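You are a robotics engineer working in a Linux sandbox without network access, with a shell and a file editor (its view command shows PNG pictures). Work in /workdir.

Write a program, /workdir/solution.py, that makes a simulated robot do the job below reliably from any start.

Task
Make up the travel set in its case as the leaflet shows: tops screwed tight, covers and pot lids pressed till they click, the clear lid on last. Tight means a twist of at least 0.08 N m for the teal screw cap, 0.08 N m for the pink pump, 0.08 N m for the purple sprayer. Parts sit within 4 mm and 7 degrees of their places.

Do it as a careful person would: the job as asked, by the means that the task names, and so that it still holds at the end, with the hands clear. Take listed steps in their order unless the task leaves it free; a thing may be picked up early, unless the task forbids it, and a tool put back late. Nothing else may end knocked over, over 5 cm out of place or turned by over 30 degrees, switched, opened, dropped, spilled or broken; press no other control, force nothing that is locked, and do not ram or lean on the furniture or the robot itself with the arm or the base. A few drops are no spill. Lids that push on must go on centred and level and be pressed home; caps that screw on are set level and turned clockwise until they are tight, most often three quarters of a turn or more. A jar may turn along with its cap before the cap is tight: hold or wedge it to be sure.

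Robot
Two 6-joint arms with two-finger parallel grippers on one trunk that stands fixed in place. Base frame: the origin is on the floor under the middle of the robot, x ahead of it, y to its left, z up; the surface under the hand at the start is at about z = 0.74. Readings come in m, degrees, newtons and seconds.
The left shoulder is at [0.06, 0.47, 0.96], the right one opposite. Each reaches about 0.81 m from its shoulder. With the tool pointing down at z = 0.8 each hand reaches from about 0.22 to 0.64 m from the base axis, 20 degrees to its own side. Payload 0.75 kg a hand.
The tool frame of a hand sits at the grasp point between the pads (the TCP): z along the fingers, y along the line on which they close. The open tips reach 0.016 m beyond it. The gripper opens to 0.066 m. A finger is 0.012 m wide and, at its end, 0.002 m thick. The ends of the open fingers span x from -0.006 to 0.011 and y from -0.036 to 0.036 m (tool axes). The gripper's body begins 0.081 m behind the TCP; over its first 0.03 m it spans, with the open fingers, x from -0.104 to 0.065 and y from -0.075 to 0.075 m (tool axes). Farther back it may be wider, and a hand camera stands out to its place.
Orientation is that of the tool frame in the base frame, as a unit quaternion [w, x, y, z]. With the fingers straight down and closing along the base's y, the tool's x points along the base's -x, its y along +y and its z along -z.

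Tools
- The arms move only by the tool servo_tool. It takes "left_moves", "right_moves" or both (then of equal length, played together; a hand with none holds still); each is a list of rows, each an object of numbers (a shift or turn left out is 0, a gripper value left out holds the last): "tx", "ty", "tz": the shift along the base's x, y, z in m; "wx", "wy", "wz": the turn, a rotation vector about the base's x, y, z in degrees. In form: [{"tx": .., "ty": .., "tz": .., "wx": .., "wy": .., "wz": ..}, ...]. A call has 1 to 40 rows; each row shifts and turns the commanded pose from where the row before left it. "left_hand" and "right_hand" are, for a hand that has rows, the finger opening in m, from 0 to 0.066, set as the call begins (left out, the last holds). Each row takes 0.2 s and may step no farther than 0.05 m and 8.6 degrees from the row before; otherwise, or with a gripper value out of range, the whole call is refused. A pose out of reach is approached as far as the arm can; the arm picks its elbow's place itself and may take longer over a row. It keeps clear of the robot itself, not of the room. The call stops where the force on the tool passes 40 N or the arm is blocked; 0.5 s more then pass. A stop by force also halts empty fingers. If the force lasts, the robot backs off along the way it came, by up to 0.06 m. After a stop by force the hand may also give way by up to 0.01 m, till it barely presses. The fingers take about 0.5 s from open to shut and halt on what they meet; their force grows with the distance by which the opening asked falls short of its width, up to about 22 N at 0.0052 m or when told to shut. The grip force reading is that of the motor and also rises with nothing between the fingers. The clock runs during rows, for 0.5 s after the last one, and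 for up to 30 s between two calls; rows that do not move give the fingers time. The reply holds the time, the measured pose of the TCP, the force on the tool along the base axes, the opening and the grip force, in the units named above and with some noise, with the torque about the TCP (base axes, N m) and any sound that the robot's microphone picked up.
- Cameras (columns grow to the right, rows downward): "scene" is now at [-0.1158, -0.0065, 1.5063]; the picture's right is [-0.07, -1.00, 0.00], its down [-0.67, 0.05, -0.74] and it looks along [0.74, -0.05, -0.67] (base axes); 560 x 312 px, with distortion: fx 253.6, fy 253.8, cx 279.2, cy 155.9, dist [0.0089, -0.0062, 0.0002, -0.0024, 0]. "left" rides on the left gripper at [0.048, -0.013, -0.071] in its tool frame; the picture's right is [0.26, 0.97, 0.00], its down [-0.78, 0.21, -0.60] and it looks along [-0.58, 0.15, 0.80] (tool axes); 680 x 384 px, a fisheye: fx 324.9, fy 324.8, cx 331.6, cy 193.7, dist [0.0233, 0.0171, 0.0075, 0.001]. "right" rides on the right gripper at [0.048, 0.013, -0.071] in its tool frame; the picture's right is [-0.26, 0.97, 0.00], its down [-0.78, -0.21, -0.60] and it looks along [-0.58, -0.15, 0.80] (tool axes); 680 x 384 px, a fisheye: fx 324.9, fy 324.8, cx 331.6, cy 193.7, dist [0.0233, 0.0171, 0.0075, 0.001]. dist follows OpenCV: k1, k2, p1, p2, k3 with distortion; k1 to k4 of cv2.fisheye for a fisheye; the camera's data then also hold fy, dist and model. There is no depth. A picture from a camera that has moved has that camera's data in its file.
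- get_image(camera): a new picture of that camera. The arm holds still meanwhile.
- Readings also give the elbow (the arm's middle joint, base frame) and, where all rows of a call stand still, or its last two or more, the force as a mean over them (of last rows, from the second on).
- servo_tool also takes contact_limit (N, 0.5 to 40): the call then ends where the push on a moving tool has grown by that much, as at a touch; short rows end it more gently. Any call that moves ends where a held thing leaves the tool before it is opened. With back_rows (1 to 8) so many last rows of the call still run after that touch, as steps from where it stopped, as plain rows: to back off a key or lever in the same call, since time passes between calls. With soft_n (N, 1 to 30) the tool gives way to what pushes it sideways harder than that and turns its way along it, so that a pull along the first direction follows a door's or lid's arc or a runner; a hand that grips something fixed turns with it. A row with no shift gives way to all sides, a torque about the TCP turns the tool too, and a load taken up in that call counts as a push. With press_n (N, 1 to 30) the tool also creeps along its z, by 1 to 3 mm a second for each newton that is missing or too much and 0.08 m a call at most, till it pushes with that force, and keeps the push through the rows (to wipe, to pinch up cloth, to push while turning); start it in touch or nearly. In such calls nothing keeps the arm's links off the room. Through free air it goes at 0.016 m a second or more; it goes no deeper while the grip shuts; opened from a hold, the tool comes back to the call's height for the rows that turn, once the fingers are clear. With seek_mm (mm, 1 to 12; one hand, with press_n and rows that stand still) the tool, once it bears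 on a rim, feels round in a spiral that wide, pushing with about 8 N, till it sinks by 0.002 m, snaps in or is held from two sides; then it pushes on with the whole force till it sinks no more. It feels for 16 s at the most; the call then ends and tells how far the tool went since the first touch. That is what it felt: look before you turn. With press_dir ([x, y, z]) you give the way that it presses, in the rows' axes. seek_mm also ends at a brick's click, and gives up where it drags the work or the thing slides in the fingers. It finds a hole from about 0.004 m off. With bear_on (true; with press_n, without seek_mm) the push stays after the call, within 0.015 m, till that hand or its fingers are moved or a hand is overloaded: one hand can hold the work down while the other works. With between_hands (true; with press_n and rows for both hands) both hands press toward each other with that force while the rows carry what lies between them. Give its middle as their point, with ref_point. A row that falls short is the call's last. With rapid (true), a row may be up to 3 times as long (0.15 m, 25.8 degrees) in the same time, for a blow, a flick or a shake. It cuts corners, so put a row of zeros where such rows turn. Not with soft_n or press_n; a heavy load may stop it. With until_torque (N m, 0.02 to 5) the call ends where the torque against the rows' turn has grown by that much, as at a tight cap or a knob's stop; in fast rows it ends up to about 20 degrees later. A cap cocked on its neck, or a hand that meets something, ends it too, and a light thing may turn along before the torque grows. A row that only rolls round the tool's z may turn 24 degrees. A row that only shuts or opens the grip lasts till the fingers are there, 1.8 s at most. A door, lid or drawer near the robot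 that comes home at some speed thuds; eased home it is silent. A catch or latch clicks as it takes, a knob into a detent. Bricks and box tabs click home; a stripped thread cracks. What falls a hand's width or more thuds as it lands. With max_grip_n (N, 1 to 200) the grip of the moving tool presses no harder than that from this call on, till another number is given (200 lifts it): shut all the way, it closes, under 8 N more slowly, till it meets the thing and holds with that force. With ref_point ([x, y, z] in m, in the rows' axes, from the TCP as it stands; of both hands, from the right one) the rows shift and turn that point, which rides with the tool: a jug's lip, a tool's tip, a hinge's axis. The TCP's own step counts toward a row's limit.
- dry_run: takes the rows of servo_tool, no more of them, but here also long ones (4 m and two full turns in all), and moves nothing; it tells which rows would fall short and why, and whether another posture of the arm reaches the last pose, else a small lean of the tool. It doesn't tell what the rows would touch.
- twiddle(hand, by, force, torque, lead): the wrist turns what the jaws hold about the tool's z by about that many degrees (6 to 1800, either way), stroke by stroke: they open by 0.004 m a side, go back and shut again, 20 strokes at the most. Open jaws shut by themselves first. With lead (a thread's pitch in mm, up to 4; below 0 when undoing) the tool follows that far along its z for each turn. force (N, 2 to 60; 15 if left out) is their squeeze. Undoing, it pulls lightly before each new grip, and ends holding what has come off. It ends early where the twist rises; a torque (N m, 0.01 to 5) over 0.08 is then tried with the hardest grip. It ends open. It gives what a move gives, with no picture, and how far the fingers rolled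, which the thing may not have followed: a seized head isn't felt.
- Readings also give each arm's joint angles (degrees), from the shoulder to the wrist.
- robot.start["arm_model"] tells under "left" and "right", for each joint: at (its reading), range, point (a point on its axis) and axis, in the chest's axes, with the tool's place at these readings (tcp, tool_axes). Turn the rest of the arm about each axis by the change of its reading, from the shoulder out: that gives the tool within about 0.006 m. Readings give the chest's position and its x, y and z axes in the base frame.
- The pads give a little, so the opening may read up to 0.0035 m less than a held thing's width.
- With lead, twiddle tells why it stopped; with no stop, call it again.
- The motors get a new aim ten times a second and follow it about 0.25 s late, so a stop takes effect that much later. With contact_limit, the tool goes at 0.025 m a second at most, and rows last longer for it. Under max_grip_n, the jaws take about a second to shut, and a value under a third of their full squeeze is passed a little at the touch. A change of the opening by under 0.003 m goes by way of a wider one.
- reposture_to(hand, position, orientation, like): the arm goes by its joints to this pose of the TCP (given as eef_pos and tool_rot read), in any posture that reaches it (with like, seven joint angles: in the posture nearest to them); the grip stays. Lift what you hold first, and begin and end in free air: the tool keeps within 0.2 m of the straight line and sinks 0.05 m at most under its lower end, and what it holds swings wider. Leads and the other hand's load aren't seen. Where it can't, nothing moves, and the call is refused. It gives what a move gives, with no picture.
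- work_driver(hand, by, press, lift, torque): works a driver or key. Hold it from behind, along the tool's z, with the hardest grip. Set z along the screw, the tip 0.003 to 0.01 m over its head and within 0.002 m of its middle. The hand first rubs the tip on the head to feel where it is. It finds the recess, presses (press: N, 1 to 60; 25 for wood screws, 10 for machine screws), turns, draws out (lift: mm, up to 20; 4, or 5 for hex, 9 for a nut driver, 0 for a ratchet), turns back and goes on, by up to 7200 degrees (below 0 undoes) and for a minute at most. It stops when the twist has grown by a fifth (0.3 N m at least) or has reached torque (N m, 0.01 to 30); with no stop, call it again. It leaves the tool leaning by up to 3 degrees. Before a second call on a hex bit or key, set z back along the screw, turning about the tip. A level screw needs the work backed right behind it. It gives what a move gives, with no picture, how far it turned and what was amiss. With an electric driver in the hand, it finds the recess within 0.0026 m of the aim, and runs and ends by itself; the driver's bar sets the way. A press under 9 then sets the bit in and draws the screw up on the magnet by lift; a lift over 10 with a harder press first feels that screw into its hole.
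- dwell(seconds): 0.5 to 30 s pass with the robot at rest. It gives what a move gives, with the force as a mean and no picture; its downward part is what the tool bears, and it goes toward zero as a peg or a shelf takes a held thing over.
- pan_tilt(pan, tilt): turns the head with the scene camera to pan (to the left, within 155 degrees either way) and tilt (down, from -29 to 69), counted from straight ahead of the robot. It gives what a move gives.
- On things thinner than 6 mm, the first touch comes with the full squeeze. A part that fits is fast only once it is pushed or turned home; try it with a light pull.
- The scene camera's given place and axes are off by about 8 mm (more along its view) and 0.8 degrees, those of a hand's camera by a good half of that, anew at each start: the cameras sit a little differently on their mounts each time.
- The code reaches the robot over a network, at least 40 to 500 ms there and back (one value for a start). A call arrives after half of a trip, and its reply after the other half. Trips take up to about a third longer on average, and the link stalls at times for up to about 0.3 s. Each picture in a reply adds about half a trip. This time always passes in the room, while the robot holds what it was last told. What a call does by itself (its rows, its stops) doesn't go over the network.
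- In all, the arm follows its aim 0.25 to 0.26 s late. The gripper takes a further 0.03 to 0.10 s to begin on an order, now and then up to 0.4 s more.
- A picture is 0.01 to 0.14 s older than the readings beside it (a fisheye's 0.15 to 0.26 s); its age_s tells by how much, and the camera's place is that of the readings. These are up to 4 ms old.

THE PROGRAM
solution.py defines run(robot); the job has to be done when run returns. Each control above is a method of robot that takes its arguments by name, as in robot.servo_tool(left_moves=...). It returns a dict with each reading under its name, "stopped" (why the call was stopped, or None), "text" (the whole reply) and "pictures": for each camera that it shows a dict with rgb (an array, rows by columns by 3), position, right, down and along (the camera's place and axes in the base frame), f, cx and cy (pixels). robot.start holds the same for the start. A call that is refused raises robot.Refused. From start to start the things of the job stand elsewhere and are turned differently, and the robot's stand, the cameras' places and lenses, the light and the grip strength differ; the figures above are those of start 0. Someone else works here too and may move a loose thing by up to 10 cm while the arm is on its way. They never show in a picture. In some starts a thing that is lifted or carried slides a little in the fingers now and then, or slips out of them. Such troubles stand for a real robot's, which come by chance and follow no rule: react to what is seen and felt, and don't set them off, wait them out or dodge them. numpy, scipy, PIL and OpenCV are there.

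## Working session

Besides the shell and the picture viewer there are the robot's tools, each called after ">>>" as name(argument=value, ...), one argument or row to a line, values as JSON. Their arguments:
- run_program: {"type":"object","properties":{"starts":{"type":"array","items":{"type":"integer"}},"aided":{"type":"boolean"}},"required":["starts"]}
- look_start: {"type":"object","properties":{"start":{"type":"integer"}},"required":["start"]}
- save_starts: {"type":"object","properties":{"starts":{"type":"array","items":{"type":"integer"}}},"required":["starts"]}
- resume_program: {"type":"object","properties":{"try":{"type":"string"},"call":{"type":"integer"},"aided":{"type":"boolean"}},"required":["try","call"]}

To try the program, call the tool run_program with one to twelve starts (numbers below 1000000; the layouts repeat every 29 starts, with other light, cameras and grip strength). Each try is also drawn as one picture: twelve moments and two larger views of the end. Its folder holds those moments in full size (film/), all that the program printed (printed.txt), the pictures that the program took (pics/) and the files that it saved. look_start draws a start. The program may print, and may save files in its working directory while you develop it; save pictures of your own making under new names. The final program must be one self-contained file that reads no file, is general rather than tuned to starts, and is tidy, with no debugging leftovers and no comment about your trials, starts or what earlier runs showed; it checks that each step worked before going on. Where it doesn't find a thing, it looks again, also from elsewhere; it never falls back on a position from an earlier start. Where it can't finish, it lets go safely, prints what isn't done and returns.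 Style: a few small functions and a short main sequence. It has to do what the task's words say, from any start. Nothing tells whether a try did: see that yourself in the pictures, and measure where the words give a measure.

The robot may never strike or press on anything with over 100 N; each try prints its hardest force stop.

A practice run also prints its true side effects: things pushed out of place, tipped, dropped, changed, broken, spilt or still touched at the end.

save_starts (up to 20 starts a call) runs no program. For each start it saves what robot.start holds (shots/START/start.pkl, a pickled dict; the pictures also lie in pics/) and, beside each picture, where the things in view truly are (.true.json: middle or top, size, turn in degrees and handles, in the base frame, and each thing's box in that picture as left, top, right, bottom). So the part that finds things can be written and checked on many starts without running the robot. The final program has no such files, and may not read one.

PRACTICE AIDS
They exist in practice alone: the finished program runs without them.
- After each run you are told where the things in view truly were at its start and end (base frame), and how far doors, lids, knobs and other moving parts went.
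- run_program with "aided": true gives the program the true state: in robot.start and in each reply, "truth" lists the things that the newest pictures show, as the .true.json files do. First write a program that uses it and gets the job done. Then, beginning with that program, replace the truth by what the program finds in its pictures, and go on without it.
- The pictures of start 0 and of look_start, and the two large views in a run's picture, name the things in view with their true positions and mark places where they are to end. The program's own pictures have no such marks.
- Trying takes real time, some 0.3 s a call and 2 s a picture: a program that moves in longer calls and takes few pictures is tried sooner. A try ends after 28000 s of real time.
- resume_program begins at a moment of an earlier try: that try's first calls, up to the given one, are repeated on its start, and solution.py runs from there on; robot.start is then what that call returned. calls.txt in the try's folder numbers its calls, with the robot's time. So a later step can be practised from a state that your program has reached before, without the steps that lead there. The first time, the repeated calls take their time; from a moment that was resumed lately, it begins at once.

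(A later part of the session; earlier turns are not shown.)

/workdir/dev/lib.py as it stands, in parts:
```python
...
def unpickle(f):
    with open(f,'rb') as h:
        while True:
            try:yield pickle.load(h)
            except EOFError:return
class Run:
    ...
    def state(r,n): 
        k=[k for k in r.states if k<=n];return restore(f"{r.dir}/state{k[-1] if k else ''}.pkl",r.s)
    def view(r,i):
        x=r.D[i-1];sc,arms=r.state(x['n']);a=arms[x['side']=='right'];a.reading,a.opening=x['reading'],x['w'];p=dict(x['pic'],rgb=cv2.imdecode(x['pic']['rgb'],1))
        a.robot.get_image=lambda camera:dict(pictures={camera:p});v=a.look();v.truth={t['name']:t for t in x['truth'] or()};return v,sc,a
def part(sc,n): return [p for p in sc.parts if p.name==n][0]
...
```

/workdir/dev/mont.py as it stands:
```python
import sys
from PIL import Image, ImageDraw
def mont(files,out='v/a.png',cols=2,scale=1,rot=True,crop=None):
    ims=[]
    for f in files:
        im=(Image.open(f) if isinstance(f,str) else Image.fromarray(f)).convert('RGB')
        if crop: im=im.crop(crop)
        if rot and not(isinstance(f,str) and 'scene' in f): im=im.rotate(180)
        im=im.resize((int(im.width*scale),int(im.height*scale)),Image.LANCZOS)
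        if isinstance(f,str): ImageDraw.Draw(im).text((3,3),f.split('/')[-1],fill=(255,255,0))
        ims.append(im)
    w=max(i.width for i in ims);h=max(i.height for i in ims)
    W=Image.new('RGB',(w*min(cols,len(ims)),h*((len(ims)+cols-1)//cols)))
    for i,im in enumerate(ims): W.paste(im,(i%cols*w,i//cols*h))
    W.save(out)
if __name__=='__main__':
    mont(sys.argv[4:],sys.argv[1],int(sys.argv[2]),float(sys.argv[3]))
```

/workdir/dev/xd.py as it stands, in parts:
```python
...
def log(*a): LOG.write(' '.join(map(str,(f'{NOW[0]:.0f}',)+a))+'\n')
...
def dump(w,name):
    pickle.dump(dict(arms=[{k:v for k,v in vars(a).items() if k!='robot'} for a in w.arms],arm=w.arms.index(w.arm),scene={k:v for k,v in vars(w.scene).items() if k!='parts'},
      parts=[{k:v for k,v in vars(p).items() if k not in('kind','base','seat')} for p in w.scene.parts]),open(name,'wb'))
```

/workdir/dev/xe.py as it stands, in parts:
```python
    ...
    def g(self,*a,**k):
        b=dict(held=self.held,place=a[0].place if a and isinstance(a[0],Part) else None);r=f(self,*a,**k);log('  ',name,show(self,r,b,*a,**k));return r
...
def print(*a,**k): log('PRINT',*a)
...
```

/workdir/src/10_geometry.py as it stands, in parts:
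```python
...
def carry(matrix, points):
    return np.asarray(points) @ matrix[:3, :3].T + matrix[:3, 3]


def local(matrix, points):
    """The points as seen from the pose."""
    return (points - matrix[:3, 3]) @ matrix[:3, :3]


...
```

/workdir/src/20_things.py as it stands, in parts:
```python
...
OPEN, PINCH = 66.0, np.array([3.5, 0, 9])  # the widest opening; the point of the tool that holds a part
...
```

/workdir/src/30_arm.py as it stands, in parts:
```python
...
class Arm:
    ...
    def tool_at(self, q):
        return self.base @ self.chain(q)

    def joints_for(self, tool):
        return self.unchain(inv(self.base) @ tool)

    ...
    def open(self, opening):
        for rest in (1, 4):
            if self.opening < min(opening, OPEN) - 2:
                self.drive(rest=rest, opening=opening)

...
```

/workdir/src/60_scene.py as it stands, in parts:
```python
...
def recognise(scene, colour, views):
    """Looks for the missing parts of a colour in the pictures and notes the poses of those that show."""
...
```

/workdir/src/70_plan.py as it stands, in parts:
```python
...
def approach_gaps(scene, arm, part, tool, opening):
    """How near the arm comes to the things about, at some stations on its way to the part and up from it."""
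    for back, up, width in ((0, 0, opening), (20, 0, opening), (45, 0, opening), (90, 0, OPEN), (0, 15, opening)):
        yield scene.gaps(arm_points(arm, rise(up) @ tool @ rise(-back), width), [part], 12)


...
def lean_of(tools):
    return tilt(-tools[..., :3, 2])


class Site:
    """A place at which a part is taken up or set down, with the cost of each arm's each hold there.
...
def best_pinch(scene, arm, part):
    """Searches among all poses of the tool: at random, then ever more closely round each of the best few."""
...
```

```bash
cd /workdir && cat src/60_scene.py; cat dev/mk dev/sm dev/xd.py dev/xe.py
```

```text
# ---------------------------------------------------------------- what is where

class Scene:
    """What is known of the things on the table."""

    def __init__(self, case, sheet, parts):
        self.case, self.sheet, self.parts = case, sheet, parts
        self.board = case @ pose((-40, 0, FELT - DECK))

    @property
    def missing(self):
        return [part for part in self.parts if part.place is None]

    def lacks(self, colour):
        return [part for part in self.missing if part.colour == colour]

    def move_case(self, case):
        self.case = pose(np.r_[case[:2, 3], DECK], (0, 0, heading(case[:, 0])))
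        for part in self.parts:
            part.place = self.case @ part.seat if part.seated else part.place

    def at_turn_of(self, part):
        """The scene as it will be when the steps before the part's are done."""
        scene, step = copy(self), self.parts.index(part)
        scene.parts = [replace(other, place=self.case @ other.seat) for other in self.parts[:step]] + self.parts[step:]
        return scene

    def furniture(self):
        return [(self.board, solid) for solid in FIXTURES] + [(self.sheet, SHEET_BODY), (np.eye(4), TRUNK)]

    def bodies(self, but=()):
        """Pose and solid of everything that stands on the table."""
        things = [(part.place, solid) for part in self.parts if part.place is not None and part not in but for solid in part.kind.bodies]
        return things + [(self.case, solid) for solid in CASE_BODIES if solid not in but] + self.furniture()

    def floor(self, points, margin=0):
        """The height of the table or the board under the points."""
        on_board = np.all(np.abs(local(self.board, points)[..., :2]) < np.add(BOARD_HALVES, margin), axis=-1)
        return np.where(on_board, FELT, TABLE)

    def headroom(self, points, margin=0):
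        return (points[..., 2] - self.floor(points, margin)).min(axis=-1)

    def gaps(self, points, but=(), far=20):
        """How near the points come to each of the things about them."""
        low, high, gaps = points.min(axis=0), points.max(axis=0), [far]
        for place, solid in self.bodies(but):
            middle = carry(place, solid.middle)
            if norm(middle - np.clip(middle, low, high)) < solid.radius + far:
                gaps.append(solid.gap(local(place, points), far))
        return np.array(gaps)

    def clear(self, points, but, margin):
        """Whether the points keep off everything, and stay above whatever has not been found."""
        unseen = max([part.kind.bodies[-1].high[2] for part in self.missing], default=0)
        return points[:, 2].min() > FELT + unseen + margin and self.gaps(points, but, margin).min() >= margin

    def in_sight(self, view, points, but):
        return view.shows(view.project(points)) & (view.first_met(points, self.bodies(but)) > 1)

    def standing_out(self, view, part, points, white):
        """Which points of a part's outline show, and against something of another colour."""
        kin = [(other.place, solid) for other in self.parts if other is not part and other.colour == part.colour
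               and other.place is not None for solid in other.kind.solids if not solid.shade]
        alike = np.where(white, view.first_met(points, [(self.case, CASE_BODIES[0]), (self.sheet, SHEET_BODY)]), view.first_met(points, kin))
        nearest = view.first_met(points, self.bodies([part]))
        return (nearest > 1) & ((alike > nearest) | np.isinf(alike))

    def fit_case(self, view, guess, spread, reaches):
        edges = CASE_EDGES[self.in_sight(view, carry(self.case, CASE_EDGES[:, 0]), CASE_BODIES + self.parts[-1:])]
        return fit_edges(lambda place, reach: [view.match(place, edges, view.whiteness, reach, 4)], guess, spread, reaches)

    def fit_sheet(self, views):
        views = sorted(views, key=lambda view: -view.shows(view.project(carry(self.sheet, SHEET_EDGES[:, 0]))).sum())[:6]
        self.sheet = fit_edges(lambda place, reach: [view.match(place, SHEET_EDGES, view.whiteness, reach, 8) for view in views],
                               self.sheet, (20, 20, 0.01, 0.01, 0.01, 3), (20, 12, 6, 3)).place

    def fit(self, part, views, guess, spread, reaches, pivot=None):
        """Fits a part's pose to the pictures. The spread holds for the pivot's frame, else for its middle."""
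        pivot = pose(carry(guess, part.kind.middle)) if pivot is None else pivot

        def find(place, reach):
            matches = []
            for view in views:
                solids, edges = zip(*view.contours(place, part.kind.solids))
                counts, points = [len(own) for own in edges], np.concatenate(edges)[:, 0]
                white = np.repeat([solid.shade > 0 for solid in solids], counts)
                seen = self.standing_out(view, part, carry(place, points), white) & ~by_label(part, local(place, view.eye), points)
                zoom = max(1, np.sqrt(300 / norm(view.eye - pivot[:3, 3])))
                for solid, own, shown in zip(solids, edges, np.split(seen, np.cumsum(counts))):
                    image = solid.shade * view.whiteness if solid.shade else view.purity(part.colour)
                    matches.append(view.match(place, own[shown], image, reach, 2, zoom))
            return matches

        fit = fit_edges(find, guess, spread, reaches, pivot, bleed=0.4)
        if not part.kind.period:
            fit.place = fit.place @ spin(-twist(inv(guess) @ fit.place)[5])
        return fit

    def rests_near(self, kind, place):
        """The poses much like this one in which a part lies flat on the table, the board or the case."""
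        up, corners = place[2, :3], carry(place, kind.corners)
        side = 90 * np.round(heading(up) / 90) if kind is BOTTLE else heading(up)
        levels = {self.floor(corners, 3).max(), self.floor(corners, -3).min(), DECK}
        for angle, level in itertools.product(kind.tilts, levels):
            turn = Rotation.align_vectors([up], [(spin(side) @ pitch(angle))[:3, 2]])[0].as_rotvec()
            flat = place @ pose(kind.middle, np.degrees(turn)) @ pose(-kind.middle)
            hover = carry(flat, kind.corners)[:, 2].min() - level
            if norm(turn) < 0.5 and abs(hover) < 11:
                yield rise(-hover) @ flat

    def fit_resting(self, part, views, guess, reaches):
        """Fits a part that rests somewhere: flat, unless several pictures clearly speak against that."""
        free = self.fit(part, views, guess, (8, 8, 5, 8, 8, 15) if len(views) > 2 else (8, 8, 0.3, 0.01, 0.01, 15), reaches)
        flat = [self.fit(part, views, place, (5, 5, 0.01, 0.01, 0.01, 4), (5,) + reaches[-2:])
                for place in self.rests_near(part.kind, free.place) if free.share > 0.4]
        return max([free] + flat, key=lambda fit: fit.share - 0.07 * (fit is free))


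def by_label(part, eye, points):
    """Which points of a bottle's outline border on its label, as they do when that is seen nearly edge-on."""
    return (part.kind is BOTTLE) & (points[:, 0] > 12) & (np.abs(unit(eye - points)[:, 0] - 0.17) < 0.17)


def spot_sheet(view, case):
    """The pose behind the case at which the leaflet's outline stands out most."""
    shifts, trials = np.mgrid[110:260:4, -160:220:4, 0:1].reshape(3, -1).T[:, None], []
    for yaw in range(-16, 17, 2):
        place = case @ pose((0, 0, TABLE - DECK), (0, 0, yaw))
        inside, outside = (sample(view.whiteness, view.project(carry(place, SHEET_EDGES[:, 0] + step * SHEET_EDGES[:, 2]) + shifts))
                           for step in (-8, 8))
        scores = (inside - outside).mean(axis=1)
        trials.append((scores.max(), pose(shifts[scores.argmax(), 0]) @ place))
    return max(trials, key=first)[1]


# ---------------------------------------------------------------- telling the parts

def blobs(scene, views, colour):
    """The patches of a colour that no known thing accounts for, the largest first."""
    known = [carry(part.place, solid.points) for part in scene.parts if part.colour == colour and part.place is not None
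             for solid in part.kind.solids if solid.shade < 1]
    if colour in CASE_MARKS:
        known.append(carry(scene.case @ pose(CASE_MARKS[colour] + (0,)), ring(0, 8, 18, 0)))
    found = []
    for view in views:
        mask = view.patches(colour) & ~view.hidden
        for points in known:
            mask &= ~view.cover(points, 3)
        mask = cv2.morphologyEx(mask.astype(np.uint8), cv2.MORPH_OPEN, np.ones((3, 3)))
        for blob in cv2.findContours(mask, cv2.RETR_EXTERNAL, cv2.CHAIN_APPROX_SIMPLE)[0]:
            if cv2.contourArea(blob) > (150 if view.fisheye else 15):
                feet = view.on_level(blob, TABLE)
                printed = any(solid.met(local(place, view.eye), local(place, feet), 3).max() < 1 for place, solid in scene.furniture())
                if (colour == "navy" or not printed) and scene.floor(spot_of(view, blob[:, 0], colour), 220) == FELT:
                    found.append((view, blob[:, 0]))
    return sorted(found, key=lambda pair: -cv2.contourArea(pair[1]))


def spot_of(view, blob, colour):
    """About where the thing that a blob shows is."""
    return view.on_level(blob.mean(axis=0), FELT + (CLEAR_LID.middle[2] if colour == "navy" else 20))[0]


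def leads(scene, views, colour):
    """Spots worth a closer look for the missing parts of a colour, the likeliest first."""
    found = blobs(scene, views, colour) if scene.lacks(colour) else []
    spots = np.array([spot_of(view, blob, colour) for view, blob in found])
    weights = np.array([1 + 3 * any(guesses(scene, part.kind, *pair) for part in scene.lacks(colour)) for pair in found])
    while weights.any():
        near = norm(spots - spots[:, None], axis=2) < 50
        best = np.argmax(near @ weights + weights)
        weights[near[best]] = 0
        yield spots[best]


def guesses(scene, kind, view, blob):
    """The resting poses whose silhouettes are most like the blob."""
    corner, size = np.reshape(cv2.boundingRect(blob), (2, 2)) + [[-20], [40]]
    wanted = cv2.fillPoly(np.zeros(size[::-1], np.uint8), [blob - corner], 1)
    middle, trials = np.argwhere(wanted).mean(axis=0)[::-1] + corner, []
    for angle in kind.tilts:
        rest = kind.resting((0, 0, 0), angle, 0)
        height = carry(rest, kind.middle)[2]
        on_case = CASE_BODIES[0].gap(local(scene.case, view.on_level(middle, DECK + height)) - (0, 0, height + 1)) < 0
        level = DECK if on_case else scene.floor(view.on_level(middle, FELT + height)[0])
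        spot = view.on_level(middle, level + height)[0] - (0, 0, height)
        for yaw in range(0, 360 if angle % 180 else {BOTTLE: 90, CLEAR_LID: 180}.get(kind, 1), 15 if angle else 6):
            place, drawn = pose(spot, (0, 0, yaw)) @ rest, np.zeros_like(wanted)
            for solid in kind.solids[:1 if kind.shell else 2]:
                pixels = np.round(view.project(carry(place, solid.points)) - corner)
                cv2.fillConvexPoly(drawn, cv2.convexHull(pixels.astype(np.int32)), 1)
            trials.append((np.sum(drawn & wanted) / np.sum(drawn | wanted), place))
    chosen, least = [], max(0.66, max(trials, key=first)[0] - 0.14)
    for likeness, place in sorted(trials, key=first, reverse=True):
        if likeness > least and all(place[:3, 2] @ other[:3, 2] < 0.5 for _, other in chosen):
            chosen.append((likeness, place))
    return chosen[:5]


def witnesses(scene, part, views, place):
    """The nearest few pictures that would show the part at that place."""
    middle = carry(place, [part.kind.middle])
    nearest = sorted((view for view in views if view.fisheye), key=lambda view: norm(view.eye - middle))
    return list(itertools.islice((view for view in nearest if scene.in_sight(view, middle, [part])[0]), 4))


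def explain(scene, parts, views, view, blob):
    """Fits of the parts to a blob, the likeliest tried first, till one is convincing."""
    trials = [(likeness, guess, part) for part in parts for likeness, guess in guesses(scene, part.kind, view, blob)]
    for _, guess, part in sorted(trials, key=first, reverse=True):
        nearest = witnesses(scene, part, views, guess)
        if len(nearest) > 1:
            fit = scene.fit_resting(part, nearest, guess, (12, 8, 5, 3, 3))
            yield fit, part
            if fit.share > 0.93:
                return


def recognise(scene, colour, views):
    """Looks for the missing parts of a colour in the pictures and notes the poses of those that show."""
    parts, finds = scene.lacks(colour), []
    for view, blob in blobs(scene, views, colour) if parts else ():
        sure = {part: view.project(carry(fit.place, part.kind.middle)) for fit, part in finds if fit.share > 0.85}
        if all(cv2.pointPolygonTest(blob, pixel, True) < -3 for pixel in sure.values()) and len(finds) < 40:
            finds += explain(scene, [part for part in parts if part not in sure], views, view, blob)
    for fit, part in sorted(finds, key=lambda find: -find[0].share):
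        if part.place is None and fit.share > 0.65 and scene.gaps(carry(fit.place, [part.kind.middle]), CASE_BODIES).min() > 5:
            place, lead = likeliest_way_round(scene, part, views, fit.place)
            part.place = scene.fit_resting(part, witnesses(scene, part, views, place), place, (5, 3, 2)).place
            part.doubtful = lead < 0.4 or fit.share < 0.8


def seen_on_seat(scene, part, views):
    """The part's pose if the pictures show it on its seat, else None."""
    seat = scene.case @ part.seat @ rise(0 if part.fast else part.kind.slack)
    fit = surest(lambda reaches: scene.fit(part, views, seat, (1, 1, 3, 2, 2, 2), reaches))
    if fit.share < 0.7 or fit.count < 20 * len(views) or norm(fit.place[:3, 3] - seat[:3, 3]) > 5:
        return None
    return likeliest_way_round(scene, part, views, fit.place)[0] if part.kind is BOTTLE else fit.place


def label_clue(scene, part, view, place):
    """Above zero if the bottle's label shows on the side where this pose has it, below if that is plain."""
    face = place @ pose((17.4, 0, 45))
    points, eye = carry(face, np.mgrid[0:1, -8:9:4, -8:9:4].reshape(3, -1).T), local(face, view.eye)
    if unit(eye)[0] < 0.3 or norm(eye) > 450 or not scene.in_sight(view, points, [part]).all():
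        return 0
    return 0.5 - np.mean(view.saturation(part.colour, points) > 1.8 * HUES[part.colour][3])


def mouth_clue(scene, part, view, place):
    """Above zero if a round part's upper end looks as it should at this pose: open for a pot, else closed."""
    radius, _, length = part.kind.solids[-1].high
    top = place @ rise(length)
    inside, rim = (np.concatenate([ring(0, *[share * radius] * 3) for share in shares]) for shares in ((0.3, 0.6), (0.87,)))
    eye = local(top, view.eye)
    if unit(eye)[2] < 0.3 or norm(eye) > 450 or scene.in_sight(view, carry(top, inside), [part]).mean() < 0.9:
        return 0
    middle, edge, bottom = (sample(view.brightness, view.project(points)[None]) + 1
                            for points in (carry(top, inside), carry(top, rim), carry(place, inside)))
    if part.kind is not COVER:
        closed = np.percentile(middle, 20) / np.median(edge) / 0.72
    elif abs(place[2, 2]) > 0.7:  # a cover is see-through: its closed end catches the light, and its mouth is paler
        closed = np.median(middle) / np.sqrt(np.median(bottom) * np.median(edge))
    else:
        near, far = (np.median(view.saturation(part.colour, carry(end, inside))) + 0.01 for end in (top, place))
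        closed = near / far / 1.13
    return np.clip(np.log(closed), -0.35, 0.35) * (-1 if part.kind is POT else 1) * unit(eye)[2] * 400 / max(norm(eye), 200)


def likeliest_way_round(scene, part, views, place):
    """Of the poses with the same outline, the one that the pictures speak for, and its lead over the next."""
    if part.kind in (PUMP, CLEAR_LID):
        return place, 1
    if part.kind is BOTTLE:
        clue, places = label_clue, [place @ spin(90 * side) for side in range(4)]
    else:
        clue, places = mouth_clue, [place, place @ part.kind.turned_over]
    clues = [0.1 * place[2, 2] + sum(clue(scene, part, view, place) for view in views) for place in places]
    return places[np.argmax(clues)], np.diff(np.sort(clues))[-1]


#!/bin/bash
# mk [verbose] [resume tuple] [stop lambda]
cd /workdir; (cat src/*.py; echo; echo "VERBOSE=${1:-1};RESUME=${2:-None};STOP=${3:-None}"; cat dev/xd.py dev/xe.py) > solution.py; python -c "import runpy,os;os.chdir('/tmp');runpy.run_path('/workdir/solution.py')"
#!/bin/bash
cd /workdir; n=${1:-$(ls runs | tail -1 | cut -c1-3)}
for d in $(ls -d runs/${n}_start* | sort -V); do echo "--- $d"; CAP=${CAP:-1800} dev/lg 150 $(basename $d) 'PRINT|FAILED|SKIP|MISS|OFF|ENDED|end cpu|sink False|press False|heard: [^s]|stopped in.*(force|block)' | uniq; done


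import pickle,time,os,sys
CALLS=[]
np.set_printoptions(precision=1,suppress=True,linewidth=200)
LOG=open('log.txt','a',buffering=1);NOW=[0];TRUTH={};LAST={}
def log(*a): LOG.write(' '.join(map(str,(f'{NOW[0]:.0f}',)+a))+'\n')
TN={'teal bottle':'teal travel bottle','pink bottle':'pink travel bottle','purple bottle':'purple travel bottle','pink cover':'pink pump cover','purple cover':'purple sprayer cover','yellow pot':'yellow travel pot','green pot':'green travel pot','clear lid':'clear case lid'}
def tn(p): return TN.get(p.name,p.name)
def mid(p,P=None):
    z=p.kind.corners[:,2];return carry(p.place if P is None else P,(0,0,(z.min()+z.max())/2))
class Spy:
    def __init__(s,r): s.r=r;s.start=r.start;s.Refused=r.Refused;s.n=0
    def __getattr__(s,name):
        def call(**k):
            r=getattr(s.r,name)(**k);s.n+=1;NOW[0]=r.get('time_s',NOW[0]);TRUTH.update({t['name']:dict(t,at=NOW[0]) for t in r.get('truth') or ()} if name=='get_image' else {});LAST[name]=r
            x=' | '.join(l for l in r['text'].split('\n') if l and not l.startswith(('time_s','left_','right_','chest','head','truth')) and 'allow a turn' not in l and not l.startswith('stops so far'))
            if name=='servo_tool':CALLS.append(k)
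            if x and name=='servo_tool':log('   !!',x[:200])
            return r
        return call
def traced(cls,name,show=lambda *a,**k:''):
    f=getattr(cls,name)
    def g(self,*a,**k):
        log(name,show(self,*a,**k));return f(self,*a,**k)
    setattr(cls,name,g)
traced(Scout,'look_round',lambda s,t,*a:t)
traced(Scout,'take_stock',lambda s,v:f'cpu {time.process_time():.0f}')
def audit(sc):
    W=sc.case@inv(pose(np.r_[np.array(TRUTH['travel case']['centre'][:2])*1000,780],(0,0,TRUTH['travel case']['yaw']+90)))
    for p in sc.parts:
        t=TRUTH.get(tn(p))
        if p.place is None or not t:log(f"  MISSING {p.name}",t and t['centre']);continue
        e=mid(p)-carry(W,np.array(t['centre'])*1000);tl=tilt(p.place[:,2]);dt=abs(tl-t['tilt']);dy=(heading(p.place[:,0])+270-t['yaw'])%360-180 if p.kind is BOTTLE and tl<40 else 0
        if norm(e)>3 or dt>6 or abs(dy)>8:log(f"  OFF {p.name} {e} tilt {t['tilt']} {tl:.0f} dy {dy:.0f}")
def dump(w,name):
    pickle.dump(dict(arms=[{k:v for k,v in vars(a).items() if k!='robot'} for a in w.arms],arm=w.arms.index(w.arm),scene={k:v for k,v in vars(w.scene).items() if k!='parts'},
      parts=[{k:v for k,v in vars(p).items() if k not in('kind','base','seat')} for p in w.scene.parts]),open(name,'wb'))
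def describe(p,t):
    a=t.arm;S=p.place@t.hold;D=t.goal@t.hold
    al=np.degrees(np.arctan2(-t.hold[2,0],-t.hold[2,2]))
    return f"{a.side[0].upper()}{t.grip.height:.0f}{'b' if t.grip.back else ''} a{al:.0f} l{lean_of(S):.0f}>{lean_of(D):.0f} c{t.cost:.0f}"+('' if t.final else f" @{t.goal[0,3]:.0f},{t.goal[1,3]:.0f},t{tilt(t.goal[:,2]):.0f}")
traced(Packer,'approach',lambda s,t:f'{t.part.name} {describe(t.part,t)}')
for n in('set_down','recover','search','find_case_again'):traced(Packer,n)
def after(cls,name,show):
    f=getattr(cls,name)
    def g(self,*a,**k):
        b=dict(held=self.held,place=a[0].place if a and isinstance(a[0],Part) else None);r=f(self,*a,**k);log('  ',name,show(self,r,b,*a,**k));return r
    setattr(cls,name,g)
FITS=[];_fe=fit_edges
def fit_edges(*a,**k):
    f=_fe(*a,**k);FITS.append(f);return f
def fs(k=-1): return f'{FITS[k].share:.2f}/{FITS[k].count}'
def err(w,p):
    t=TRUTH.get(tn(p));c=TRUTH.get('travel case')
    if not t or not c or t['at']!=NOW[0]:return ''
    W=w.scene.case@inv(pose(np.r_[np.array(c['centre'][:2])*1000,780],(0,0,c['yaw']+90)));P=p.place
    return f" ERR {mid(p)-carry(W,np.array(t['centre'])*1000)} t{tilt(P[:,2]):.0f}/{t['tilt']}"
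if VERBOSE:
    after(Packer,'refit',lambda s,r,b,p,v:f'#{PICS[0]} {difference(p.place,b["place"])} {fs()}'+err(s,p))
    after(Packer,'check_hold',lambda s,r,b:f'#{PICS[0]} {difference(s.held,b["held"])} {fs()} w{s.arm.opening:.1f}'+err(s,s.load))
    after(Packer,'sight_seat',lambda s,r,b,p,v:f'{difference(r,s.scene.case@p.seat)} {fs(-2) if p.base else ""} {fs()}')
    after(Packer,'sink',lambda s,r,b,tool,pt,n,end:f'{r<end+3} {np.r_[carry(s.arm.tool,pt)-carry(tool,pt),difference(s.arm.tool,tool)[3:]]}')
    after(Packer,'press',lambda s,r,b:f'{r} {difference(s.arm.tool@s.held,s.scene.case@s.load.seat)[:3]}')
_move=Arm.move
def mv(a,*p,**k):
    s=a.tool;_move(a,*p,**k)
    if 'until_torque' in k and VERBOSE:log('   stroke',difference(a.tool@pose(PINCH),s@pose(PINCH)),f'w{a.opening:.1f}')
    elif VERBOSE>1 and REF and norm(difference(a.tool,REF[0])[:3])<18:log('     g',difference(a.tool_at(a.goal),REF[0])[:3],'is',difference(a.tool,REF[0]),'dq',np.round(100*(a.joints-a.goal)).astype(int),'tr',a.trail[:3],'F',np.round(LAST['servo_tool'][a.side+'_ft_force']))
REF=[];_ss=Packer.sight_seat
def ss(w,p,v):
    r=_ss(w,p,v)
    if w.load:T=w.arm.tool_at(w.arm.goal);REF[:]=[pose(r[:3,3]-(T@w.held)[:3,3])@T]
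    return r
Packer.sight_seat=ss
Arm.move=mv
PICS=[0];_look=Arm.look
def spylook(a):
    v=_look(a);PICS[0]+=1;p=dict(LAST['get_image']['pictures'][a.side]);p['rgb']=cv2.imencode('.png',p['rgb'])[1]
    with open('looks.pkl','ab') as f:pickle.dump(dict(side=a.side,pic=p,reading=a.reading,w=a.opening,n=a.robot.n,truth=LAST['get_image'].get('truth')),f)
    return v
Arm.look=spylook
_print=print
def print(*a,**k): log('PRINT',*a)
_adv=Packer.advance
def adv(s,p,*a):
    dump(s,f'state{s.robot.n}.pkl');log(f'== {p.name} call {s.robot.n}')
    if STOP and STOP(s,p):p.fast=True;return
    return _adv(s,p,*a)
Packer.advance=adv
_fi=Packer.fit_in
def fi(w,p):
    if p.base and not p.base.fast:return log('SKIPPED',p.name)
    try:_fi(w,p)
    except Trouble as e:log('FAILED',e)
Packer.fit_in=fi
_dr=Arm.drive
def dr(a,*p,**k):
    try:_dr(a,*p,**k)
    finally:
        with open('drives.pkl','ab') as f:pickle.dump(dict(side=a.side,aim=a.aim,reading=a.reading,trail=a.trail.copy(),goal=a.goal-a.offsets,calls=CALLS[:],stopped=a.stopped,t=NOW[0],by=[sys._getframe(i).f_code.co_name for i in range(1,7)]),f);CALLS.clear()
Arm.drive=dr
_gb=Packer.get_bearings
def gb(w):
    if RESUME:
        d=pickle.load(open(f'/workdir/runs/{RESUME[0]}/state{RESUME[1]}.pkl','rb'));w.robot.n=RESUME[1]
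        for a,v in zip(w.arms,d['arms']):vars(a).update(v)
        w.arm=w.arms[d['arm']];w.scene=Scene(d['scene']['case'],d['scene']['sheet'],w.parts);vars(w.scene).update(d['scene'])
        for p,v in zip(w.scene.parts,d['parts']):vars(p).update(v)
    else:
        _gb(w);dump(w,'state.pkl')
        if TRUTH:audit(w.scene)
Packer.get_bearings=gb
_run=run
def run(robot):
    spy=Spy(robot)
    if RESUME:spy.start=pickle.load(open(f"/workdir/shots/{int(RESUME[0].split('start')[1])%29}/start.pkl",'rb'))
    try:_run(spy)
    except (SystemExit,Trouble) as e:log('ENDED',e)
    log('end cpu',round(time.process_time()))
_sink=Packer.sink
def sk(w,tool,pt,n,end):
    T=[];m=Arm.move
    def mm(a,*p,**k):m(a,*p,**k);T.append(carry(a.tool,pt)-carry(tool,pt))
    Arm.move=mm
    try:return _sink(w,tool,pt,n,end)
    finally:Arm.move=m;log('    path',' '.join(f'{e[0]:.1f},{e[1]:.1f},{e[2]-n:.1f}' for e in T if -5<e[2]-n<8))
Packer.sink=sk
_adv2=Packer.advance
def adv2(s,p):
    p.tries=getattr(p,'tries',0)+1
    if p.tries>11:raise Trouble('dev limit')
    return _adv2(s,p)
Packer.advance=adv2

_sos=seen_on_seat
def seen_on_seat(sc,p,vs):
    n=len(FITS);r=_sos(sc,p,vs);f=max(FITS[n:],key=lambda f:f.share);log('   onseat' if r is not None else '   OFFSEAT',p.name,f'#{PICS[0]} {f.share:.2f}/{f.count}',difference(f.place,sc.case@p.seat));return r
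```

```bash
cd /workdir && cat dev/lib.py dev/p1.py dev/k4.py dev/d4.py dev/ed.py; grep -n "==\|approach\|PRINT" runs/045_start64/log.txt | sed -n 1,60p | cut -c1-160
```

```text
import glob,pickle,sys,json
sys.path.insert(0,'/workdir/dev')
for f in sorted(glob.glob('/workdir/src/*.py')): exec(compile(open(f).read(),f,'exec'))
from mont import mont
np.set_printoptions(precision=2,suppress=True,linewidth=170)
class Fake:
    def __init__(s,n): s.start=pickle.load(open(f'/workdir/shots/{n}/start.pkl','rb'))
def truth(s):
    T={}
    for f in sorted(glob.glob(f'/workdir/shots/{s%29}/pics/*.true.json')):
        for t in json.load(open(f))['things']: T[t['name']]=t
    return T
DS=sorted(int(f.split('/')[-1][:-4]) for f in glob.glob('/workdir/data/*.pkl'))
def load(s,recal=None):
    D,case,cal,st=pickle.load(open(f'/workdir/data/{s}.pkl','rb'));R=Fake.__new__(Fake);R.start=st
    A={h:Arm(R,h) for h in('left','right')};V=[];T={}
    for h,a in A.items():
        a.offsets,a.base,a.mount=cal[h]
        def mk(d):
            a.reading,a.opening=d['reading'],d['w'];R.get_image=lambda camera:dict(pictures={h:d['pic']});v=a.look();v.tag=d['tag'];v.side=h;v.reading=d['reading'];return v
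        a.balance=1;a.balance=colour_balance([mk(d) for d in D if d['side']==h and d['tag']=='cal'],case)
        V+=[mk(d) for d in D if d['side']==h]
        if recal:
            vs=[v for v in V if v.side==h];recal(a,Arm(R,h).mount,case,vs)
            for v in vs:v.camera=a.tool_at(v.reading+a.offsets)@a.mount;v.eye=v.camera[:3,3]
    for d in D:T.update({t['name']:t for t in d['truth']})
    W=case@inv(pose(np.r_[np.array(T['travel case']['centre'][:2])*1000,780]))
    for t in T.values():t['c']=carry(W,np.array(t['centre'])*1000)
    p=D[0]['pic'];return V,case,T,View(p,camera_pose(p)),A
def crop(v,P,r=40,size=200,pts=None):
    c=v.project(P);h=r*v.focal[0]/norm(P-v.camera[:3,3]);k=size/(2*h)
    M=np.array([[-k,0,size/2+k*c[0]],[0,-k,size/2+k*c[1]]]);im=cv2.warpAffine(v.rgb.clip(0,255).astype(np.uint8),M,(size,size),flags=cv2.INTER_CUBIC)
    if pts is not None:
        for q in v.project(pts)@M[:,:2].T+M[:,2]:cv2.circle(im,tuple(np.round(q*16).astype(int)),9,(255,255,0),-1,cv2.LINE_AA,4)
    return im
TN={'teal bottle':'teal travel bottle','pink bottle':'pink travel bottle','purple bottle':'purple travel bottle','pink cover':'pink pump cover','purple cover':'purple sprayer cover','yellow pot':'yellow travel pot','green pot':'green travel pot','clear lid':'clear case lid'}
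def tn(p): return TN.get(p.name,p.name)
def mid(p,P=None):
    z=p.kind.skin[:,2];return carry(p.place if P is None else P,(0,0,(z.min()+z.max())/2))
def wrap(a): return (a+180)%360-180
def restore(path,s=0):
    d=pickle.load(open(path,'rb'));R=Fake(s%29);arms=[Arm(R,h) for h in('left','right')]
    for a,v in zip(arms,d['arms']):vars(a).update(v)
    sc=Scene(d['scene']['case'],d['scene']['sheet'],leaflet());vars(sc).update(d['scene'])
    for p,v in zip(sc.parts,d['parts']):vars(p).update(v)
    return sc,arms
def surveyed(s):
    d=sorted(glob.glob(f'/workdir/runs/*_start{s}/views.pkl'))[-1][:-10];sc,arms=restore(d+'/state.pkl',s);D,T=pickle.load(open(d+'/views.pkl','rb'));V=[]
    for x in D:
        a=arms[x['side']=='right'];a.reading,a.opening=x['reading'],x['w'];p=dict(x['pic'],rgb=cv2.imdecode(x['pic']['rgb'],1));a.robot.get_image=lambda camera:dict(pictures={camera:p});V.append(a.look())
    W=sc.case@inv(pose(np.r_[np.array(T['travel case']['centre'][:2])*1000,780]))
    for t in T.values():t['c']=carry(W,np.array(t['centre'])*1000)
    return sc,arms,V,T
def unpickle(f):
    with open(f,'rb') as h:
        while True:
            try:yield pickle.load(h)
            except EOFError:return
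class Run:
    def __init__(r,pat='*'):
        r.dir=sorted(glob.glob(f'/workdir/runs/{pat}'))[-1];r.s=int(r.dir.split('start')[1]);r.D=list(unpickle(r.dir+'/looks.pkl'))
        r.states=sorted(int(f.split('state')[-1][:-4]) for f in glob.glob(r.dir+'/state[0-9]*.pkl'))
    def state(r,n): 
        k=[k for k in r.states if k<=n];return restore(f"{r.dir}/state{k[-1] if k else ''}.pkl",r.s)
    def view(r,i):
        x=r.D[i-1];sc,arms=r.state(x['n']);a=arms[x['side']=='right'];a.reading,a.opening=x['reading'],x['w'];p=dict(x['pic'],rgb=cv2.imdecode(x['pic']['rgb'],1))
        a.robot.get_image=lambda camera:dict(pictures={camera:p});v=a.look();v.truth={t['name']:t for t in x['truth'] or()};return v,sc,a
def part(sc,n): return [p for p in sc.parts if p.name==n][0]
def cpts(v,p,place): return carry(place,np.concatenate([e for _,e in v.contours(place,p.kind.solids)])[::2,0])
def detail(sc,p,v,place,reach=3):
    o=[]
    for s,e in v.contours(place,p.kind.solids):
        e=e[sc.in_sight(v,carry(place,e[:,0]),[p])];m=v.match(place,e,s.shade*v.whiteness if s.shade else v.tint(p.colour),reach,2);x=m.errors(place)
        o.append(f'{len(x)}/{m.sought} {np.percentile(x,[10,50,90]).round(1) if len(x) else ""}')
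    return ' | '.join(o)+f' d{norm(v.eye-place[:3,3]):.0f}'
exec(open('/workdir/dev/lib.py').read())
import time
def d(t):
    if not t:return None
    T=t.part.place@t.hold
    return f"{t.part.name} {t.arm.side[0]}{t.grip.height} w{t.grip.width} s{t.grip.aside:.0f} l{lean_of(T):.0f} c{t.cost:.0f} gaps {min(round(g.min()) for g in approach_gaps(sc,t.arm,t.part,T,t.grip.opening))}"
for f in sorted(glob.glob('runs/04[0-3]*/log.txt'))[int(sys.argv[1])::2]:
    seen=set()
    for l in open(f):
        m=re.match(r'\d+ == (.*) call (\d+)',l)
        if m:name,n=m[1],int(m[2]);fresh=True
        m=re.match(r'\d+ (?:pick|approach) (.* [LR]-?\d+b?) a\S+ (l\d+)\S+ c(\d+)',l)
        if m and int(m[3])>=21 and 'name' in dir() and fresh and name not in seen:
            fresh=False;seen.add(name);r=Run(f.split('/')[1]);sc,arms=r.state(n);p=part(sc,name)
            if p.place is None:continue
            t0=time.time();print(f[5:16],m[1],m[2],'c'+m[3],'=>',d(plan_step(sc,arms,p)),f'{time.time()-t0:.0f}s',flush=True)
exec(open('dev/lib.py').read())
pat,name,t0,t1=sys.argv[1],sys.argv[2],float(sys.argv[3]),float(sys.argv[4])
r=Run(pat);n=max(int(l.split()[-1]) for l in open(r.dir+'/log.txt') if ' == ' in l and int(l.split()[0])<=t0);sc,arms=r.state(n);p=part(sc,name);p.place=p.place if p.place is not None else pose(p.last_seen-(0,0,p.kind.middle[2]))
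for d in unpickle(r.dir+'/drives.pkl'):
    if t0<=d['t']<=t1:
        a=arms[d['side']=='right'];T=a.tool_at(d['reading']+a.offsets);G=a.tool_at(d['goal']+a.offsets);k=d['calls'][-1] if d['calls'] else {}
        by=[b for b in d['by'] if b not in('move','mv','g','glide')][0];P=arm_points(a,T,38)
        print(f"{d['t']:.0f}",by,(carry(T,PINCH)-p.place[:3,3]).round(1),'g',(carry(G,PINCH)-p.place[:3,3]).round(1),round(lean_of(T)),k.get(a.side+'_hand',''),f'gap {sc.gaps(P,[p]).min():.0f}',T[:3,1].round(2),d['reading'].round()[1:3])
exec(open('dev/lib.py').read())
# d4 pattern scale cols idx...
r=Run(sys.argv[1]);ims=[]
for i in map(int,sys.argv[4:]):
    x=r.D[i-1];ims.append(cv2.imdecode(x['pic']['rgb'],1))
mont(ims,'v/a.png',int(sys.argv[3]),float(sys.argv[2]))
def sub(f,a,b,n=1):
    import glob;f=glob.glob(f'/workdir/src/{f}*')[0] if isinstance(f,int) else f
    s=open(f).read();assert s.count(a)>=1,(f,a);open(f,'w').write(s.replace(a,b) if n==0 else s.replace(a,b,n))
def between(f,a,b,new):
    import glob;f=glob.glob(f'/workdir/src/{f}*')[0] if isinstance(f,int) else f
    s=open(f).read();i=s.index(a);j=s.index(b,i+1) if b else len(s);open(f,'w').write(s[:i]+new+s[j:])
2:136 == teal bottle call 80
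3:136 approach teal bottle L50 a-10 l10>10 c6
13:217 == pink bottle call 117
14:217 approach pink bottle L50 a-90 l0>0 c21 @334,368,t90
19:246 == pink bottle call 137
20:246 approach pink bottle L50 a50 l40>50 c14
30:298 == purple bottle call 172
31:298 approach purple bottle L50 a0 l0>0 c14 @334,180,t0
36:324 == purple bottle call 188
37:324 approach purple bottle L50 a-30 l30>30 c9
47:373 == teal screw cap call 223
48:373 approach teal screw cap R11 a30 l15>30 c18 @314,60,t0
50:389 PRINT A setback with the teal screw cap: the teal screw cap is not where it was.
51:389 == teal screw cap call 230
55:404 approach teal screw cap R11 a-20 l20>20 c15 @314,60,t0
60:441 == teal screw cap call 256
61:441 approach teal screw cap L11 a10 l9>10 c7
71:482 == teal screw cap call 285
87:600 == pink pump call 342
88:600 approach pink pump R10 a-60 l32>60 c14
100:674 == pink pump call 398
118:803 == purple sprayer call 458
119:803 approach purple sprayer L0 a-102 l31>31 c31 @319,53,t105
124:836 PRINT A setback with the purple sprayer: the fingers have missed the purple sprayer.
125:836 == purple sprayer call 473
129:856 PRINT A setback with the purple sprayer: there is no way to take hold of the purple sprayer.
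130:856 == purple sprayer call 482
134:883 PRINT A setback with the purple sprayer: there is no way to take hold of the purple sprayer.
135:883 == purple sprayer call 492
139:913 PRINT A setback with the purple sprayer: there is no way to take hold of the purple sprayer.
140:913 == purple sprayer call 502
144:941 PRINT A setback with the purple sprayer: there is no way to take hold of the purple sprayer.
145:941 == purple sprayer call 512
149:969 PRINT A setback with the purple sprayer: there is no way to take hold of the purple sprayer.
150:969 == purple sprayer call 522
154:996 PRINT A setback with the purple sprayer: there is no way to take hold of the purple sprayer.
155:996 == purple sprayer call 532
159:1024 PRINT A setback with the purple sprayer: there is no way to take hold of the purple sprayer.
160:1024 == purple sprayer call 542
164:1052 PRINT A setback with the purple sprayer: there is no way to take hold of the purple sprayer.
165:1052 == purple sprayer call 552
169:1079 PRINT A setback with the purple sprayer: there is no way to take hold of the purple sprayer.
170:1079 == purple sprayer call 562
174:1107 PRINT A setback with the purple sprayer: there is no way to take hold of the purple sprayer.
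175:1107 PRINT A setback with the purple sprayer: dev limit.
176:1107 PRINT A setback with the purple sprayer: dev limit.
177:1107 PRINT A setback with the purple sprayer: dev limit.
178:1107 PRINT A setback with the purple sprayer: dev limit.
180:1107 == pink cover call 572
184:1134 approach pink cover L17 a30 l30>30 c10
199:1195 == yellow pot call 629
200:1195 approach yellow pot L26 a10 l9>10 c9
210:1233 == green pot call 661
211:1233 approach green pot L26 a-10 l10>10 c10
221:1272 == yellow pot lid call 691
222:1272 approach yellow pot lid R10 a0 l0>0 c13 @314,-0,t0
227:1307 == yellow pot lid call 708
228:1307 approach yellow pot lid L10 a0 l1>0 c9
240:1346 == green pot lid call 736
241:1346 approach green pot lid R10 a20 l20>20 c14
```

```bash
cd /workdir && sed -n 118,130p runs/045_start64/log.txt | cut -c1-200; python dev/k4.py 045_start64 'purple sprayer' 803 836 | cut -c1-150; python - <<'E'
exec(open('dev/lib.py').read())
r=Run('045_start64')
for i,x in enumerate(r.D,1):
    if 458<=x['n']<=483: print(i,x['n'],x['side'])
E
```

```text
803 == purple sprayer call 458
803 approach purple sprayer L0 a-102 l31>31 c31 @319,53,t105
820    refit #97 [ 0.  -0.4 -0.   0.1  0.   0.3] 0.94/205 ERR [ 0.5  0.1 -0.1] t105/105
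822    refit #98 [-0.1  0.1  0.  -0.  -0.   0. ] 0.91/213 ERR [ 0.4  0.2 -0.1] t105/105
830 recover 
833 find_case_again 
836 PRINT A setback with the purple sprayer: the fingers have missed the purple sprayer.
836 == purple sprayer call 473
836 search 
836 look_round [603.9  85.7 754.7]
856 take_stock cpu 60
856 PRINT A setback with the purple sprayer: there is no way to take hold of the purple sprayer.
856 == purple sprayer call 482
803 travel [-173.2    9.9  208.2] g [-174.5    8.6  210.1] 27 0.066 gap 20 [-0.96  0.18 -0.21] [24. 77.]
814 travel [-37.7  95.6  89.6] g [-39.2  91.9  93.3] 36 0.066 gap 20 [ 0.04  0.81 -0.59] [54. 49.]
820 travel [-24.4  40.   83.5] g [-22.7  43.8  80.8] 31 0.066 gap 17 [ 0.49 -0.71  0.51] [49. 59.]
822 reach [-11.   25.   43.8] g [-10.1  24.1  42.2] 30 0.034 gap 12 [ 0.5  -0.7   0.51] [57. 51.]
825 reach [-3.7 14.6 20.8] g [-3.2 13.6 20.7] 31 0.034 gap 7 [ 0.5  -0.7   0.51] [63. 45.]
826 reach [ 5.   4.8 10. ] g [2.5 5.1 3.5] 31  gap 4 [ 0.5  -0.69  0.52] [68. 36.]
827 settle [4.7 3.3 9.4] g [ 0.5  5.5 -1.7] 32  gap 4 [ 0.51 -0.69  0.52] [68. 37.]
828 shut_on [ 4.9  2.3 12.1] g [ 0.5  5.5 -1.7] 32 0.0 gap 5 [ 0.5  -0.69  0.53] [67. 37.]
830 shut_on [ 4.7  2.4 11.8] g [ 0.5  5.5 -1.7] 32 0.0 gap 5 [ 0.5  -0.69  0.53] [67. 37.]
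831 open [ 4.5  2.2 11.7] g [ 0.5  5.5 -1.7] 32 0.0121 gap 5 [ 0.5  -0.69  0.53] [67. 37.]
833 recover [ 4.1  3.5 60.1] g [ 4.5  2.2 61.7] 31  gap 18 [ 0.5  -0.69  0.52] [63. 37.]
836 travel [-173.   -13.4  210.4] g [-172.9  -12.6  210.5] 39 0.066 gap 20 [ 0.01 -1.    0.01] [28. 75.]
95 458 left
96 460 left
97 462 left
98 464 left
99 473 left
100 475 left
101 477 left
102 479 left
103 482 right
```

```bash
cd /workdir && python dev/d4.py 045_start64 0.9 2 96 97 98 100
```

```text
(no output)
```

View /workdir/v/a.png

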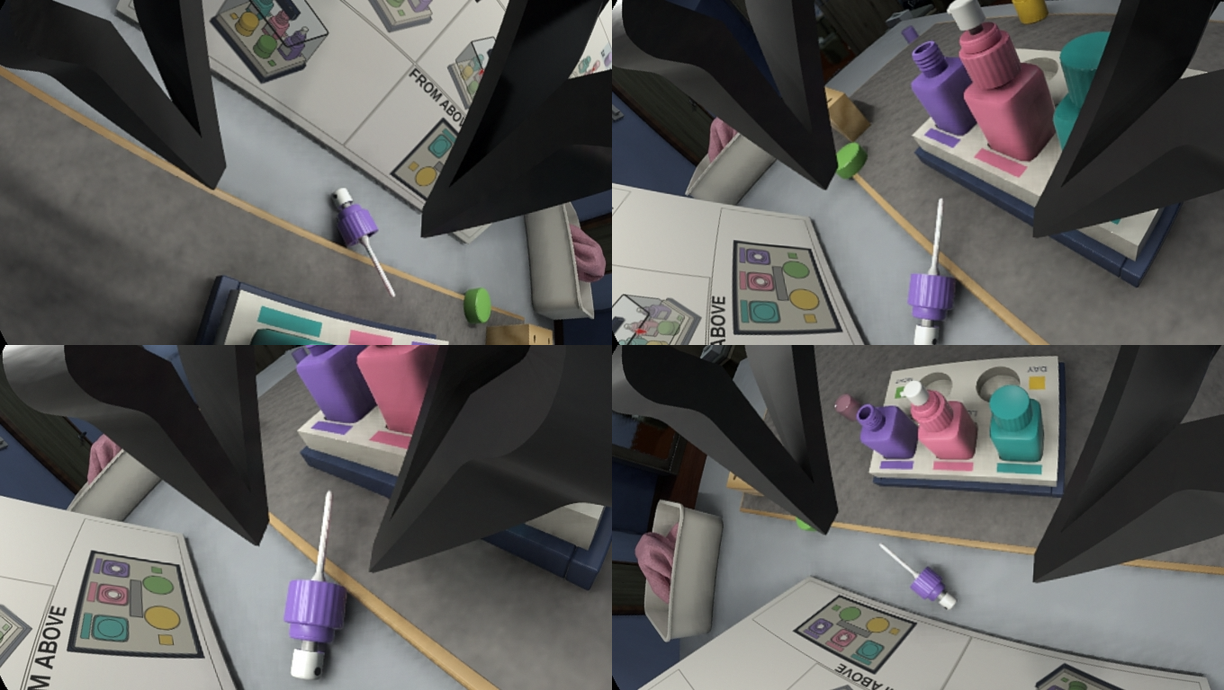

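```bash
cd /workdir && cat > dev/q1.py <<'E'
exec(open('dev/lib.py').read())
rows=[]
for f in sorted(glob.glob('runs/04[2-9]*/drives.pkl')):
    r=Run(f.split('/')[1]);sc,arms=r.state(10**6);D=list(unpickle(f));L=[l for l in open(r.dir+'/log.txt')]
    goal=None
    for k,d in enumerate(D):
        a=arms[d['side']=='right']
        if 'pick' in d['by'] and 'settle' not in d['by'] and 'shut_on' not in d['by']:goal=a.tool_at(d['goal']+a.offsets)
        if 'shut_on' in d['by'] and 'pick' in d['by'] and 'shut_on' not in D[k-1]['by']:
            T=a.tool_at(D[k-1]['reading']+a.offsets);e=local(goal,carry(T,PINCH))-PINCH
            ap=[l for l in L if ' approach ' in l and int(l.split()[0])<=d['t']]
            nxt=[l for l in L if 0<=int(l.split()[0])-d['t']<25 and 'PRINT' in l]
            if ap:rows.append((norm(e),e,f[5:16],ap[-1].strip()[:70],nxt[0].strip()[-40:] if nxt else ''))
rows.sort(key=first);print(len(rows),np.percentile([r[0] for r in rows],[50,90,95,99]))
for r in rows[-14:]:print(f'{r[0]:.1f}',*r[1:])
print()
for r in rows[:-14]:
    if r[-1]:print(f'{r[0]:.1f}',*r[1:])
E
python dev/q1.py; cat > dev/q2.py <<'E'
exec(open('dev/lib.py').read())
r=Run('045_start64');sc,arms=r.state(572);p=part(sc,'purple sprayer')
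V=[r.view(i)[0] for i in (99,100,101,102,103)]
recognise(sc,'purple',V);print(p.place,sc.case,sc.sheet)
pickle.dump(p.place,open('/tmp/sp.pkl','wb'))
S=Site(sc,arms,p,p.place);print((S.costs<np.inf).sum(axis=(1,2)))
for idx in np.argwhere(S.costs<np.inf)[:40]:
    idx=tuple(idx);T=S.tools[idx[1:]];g=S.grips[idx[1]];a=arms[idx[0]]
    print(idx,g.height,f'{S.costs[idx]:.0f} lean {lean_of(T):.0f}',a.joints_for(T).round(),[round(x.min()) for x in approach_gaps(sc,a,p,T,g.opening)])
for a in arms:print(best_pinch(sc,a,p)[::2])
E
python dev/q2.py
```

```text
308 [ 1.01  1.77  2.17 15.61]
2.2 [ 0.45 -0.4   2.14] 045_start65 1035 approach yellow pot lid L10 a0 l0>0 c9 
2.3 [ 1.77 -0.35  1.44] 043_start27 359 approach pink bottle L50 a-50 l40>50 c14 
2.4 [-0.29  0.41  2.38] 043_start24 598 approach purple sprayer L10 a70 l18>70 c13 
2.4 [ 1.52 -0.56  1.83] 045_start61 221 approach pink bottle L50 a30 l30>30 c8 
2.7 [0.05 0.09 2.67] 043_start24 1048 approach yellow pot lid L10 a0 l0>0 c9 
2.7 [ 1.13 -0.53  2.36] 045_start64 1195 approach yellow pot L26 a10 l9>10 c9 
5.4 [ 0.82 -1.22 -5.2 ] 043_start16 502 approach pink pump R0 a-108 l2>2 c22 @394,-115,t88 
6.2 [-3.24  3.28 -4.09] 045_start60 299 approach teal screw cap L11 a20 l20>20 c8 
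6.6 [ 0.7   5.4  -3.73] 045_start64 803 approach purple sprayer L0 a-102 l31>31 c31 @319,53,t105  fingers have missed the purple sprayer.
7.2 [-6.63 -0.09 -2.69] 043_start16 707 approach purple sprayer R0 a168 l26>26 c23 @266,72,t88 
16.2 [ -8.86   9.02 -10.2 ] 043_start24 1140 approach green pot lid R0 a41 l41>41 c34 @374,-4,t0 : the green pot lid is not where it was.
19.2 [-11.05  10.25 -11.9 ] 043_start24 1251 approach green pot lid R0 a43 l44>44 c31 @374,-4,t0 : the green pot lid is not where it was.
22.0 [-13.83  12.74 -11.36] 043_start24 1408 approach green pot lid R0 a45 l45>45 c37 @374,-4,t0 : the green pot lid is not where it was.
23.3 [-12.3   13.22 -14.69] 043_start24 1359 approach green pot lid R0 a46 l46>46 c32 @374,-4,t0 e fingers have missed the green pot lid.

0.5 [ 0.35  0.15 -0.31] 043_start23 1024 approach pink cover R17 a40 l40>40 c10  commanded pose is now the measured one.
0.7 [ 0.15 -0.64  0.27] 045_start66 1074 approach purple cover R17 a20 l20>20 c8  commanded pose is now the measured one.
0.8 [ 0.05 -0.78  0.15] 045_start65 1144 approach clear lid L128 a10 l10>10 c6  commanded pose is now the measured one.
0.9 [-0.57 -0.03 -0.73] 043_start23 1242 approach purple cover R17 a20 l20>20 c8  commanded pose is now the measured one.
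1.4 [-0.18  0.73 -1.14] 043_start27 275 approach pink bottle L50 a-90 l0>0 c21 @335,1,t90  commanded pose is now the measured one.
1.9 [ 1.01 -0.21  1.55] 043_start23 1121 approach pink cover R17 a-50 l40>50 c11  commanded pose is now the measured one.
2.0 [1.05 0.03 1.74] 045_start66 1192 approach yellow pot L26 a10 l9>10 c9  commanded pose is now the measured one.
[[ -0.13  -0.86   0.5  623.48]
 [ -0.22   0.51   0.83  54.02]
 [ -0.97  -0.    -0.26 756.99]
 [  0.     0.     0.     1.  ]] [[  1.     0.     0.   473.97]
 [ -0.     1.     0.    79.7 ]
 [  0.     0.     1.   780.  ]
 [  0.     0.     0.     1.  ]] [[  1.     0.05  -0.   673.62]
 [ -0.05   1.    -0.   111.55]
 [  0.     0.     1.   740.  ]
 [  0.     0.     0.     1.  ]]
[5 0]
(np.int64(0), np.int64(28), np.int64(21)) -14 16 lean 47 [ 35.  68.  44.  19.  23. -94.] [-7, -12, -12, -9, -7]
(np.int64(0), np.int64(31), np.int64(9)) -14 10 lean 47 [35. 68. 44. 20. 23. 84.] [-7, -11, -12, -6, -4]
(np.int64(0), np.int64(32), np.int64(9)) -14 9 lean 44 [ 38.  69.  41. -10.  27. 115.] [-15, -16, -6, -8, -13]
(np.int64(0), np.int64(38), np.int64(21)) -30 18 lean 47 [ 37.  68.  43.  16.  23. -90.] [-14, -14, -5, -7, -12]
(np.int64(0), np.int64(46), np.int64(9)) -30 12 lean 47 [36. 68. 43. 17. 23. 88.] [-12, -13, -10, -6, -12]
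(inf, None)
(inf, None)
```

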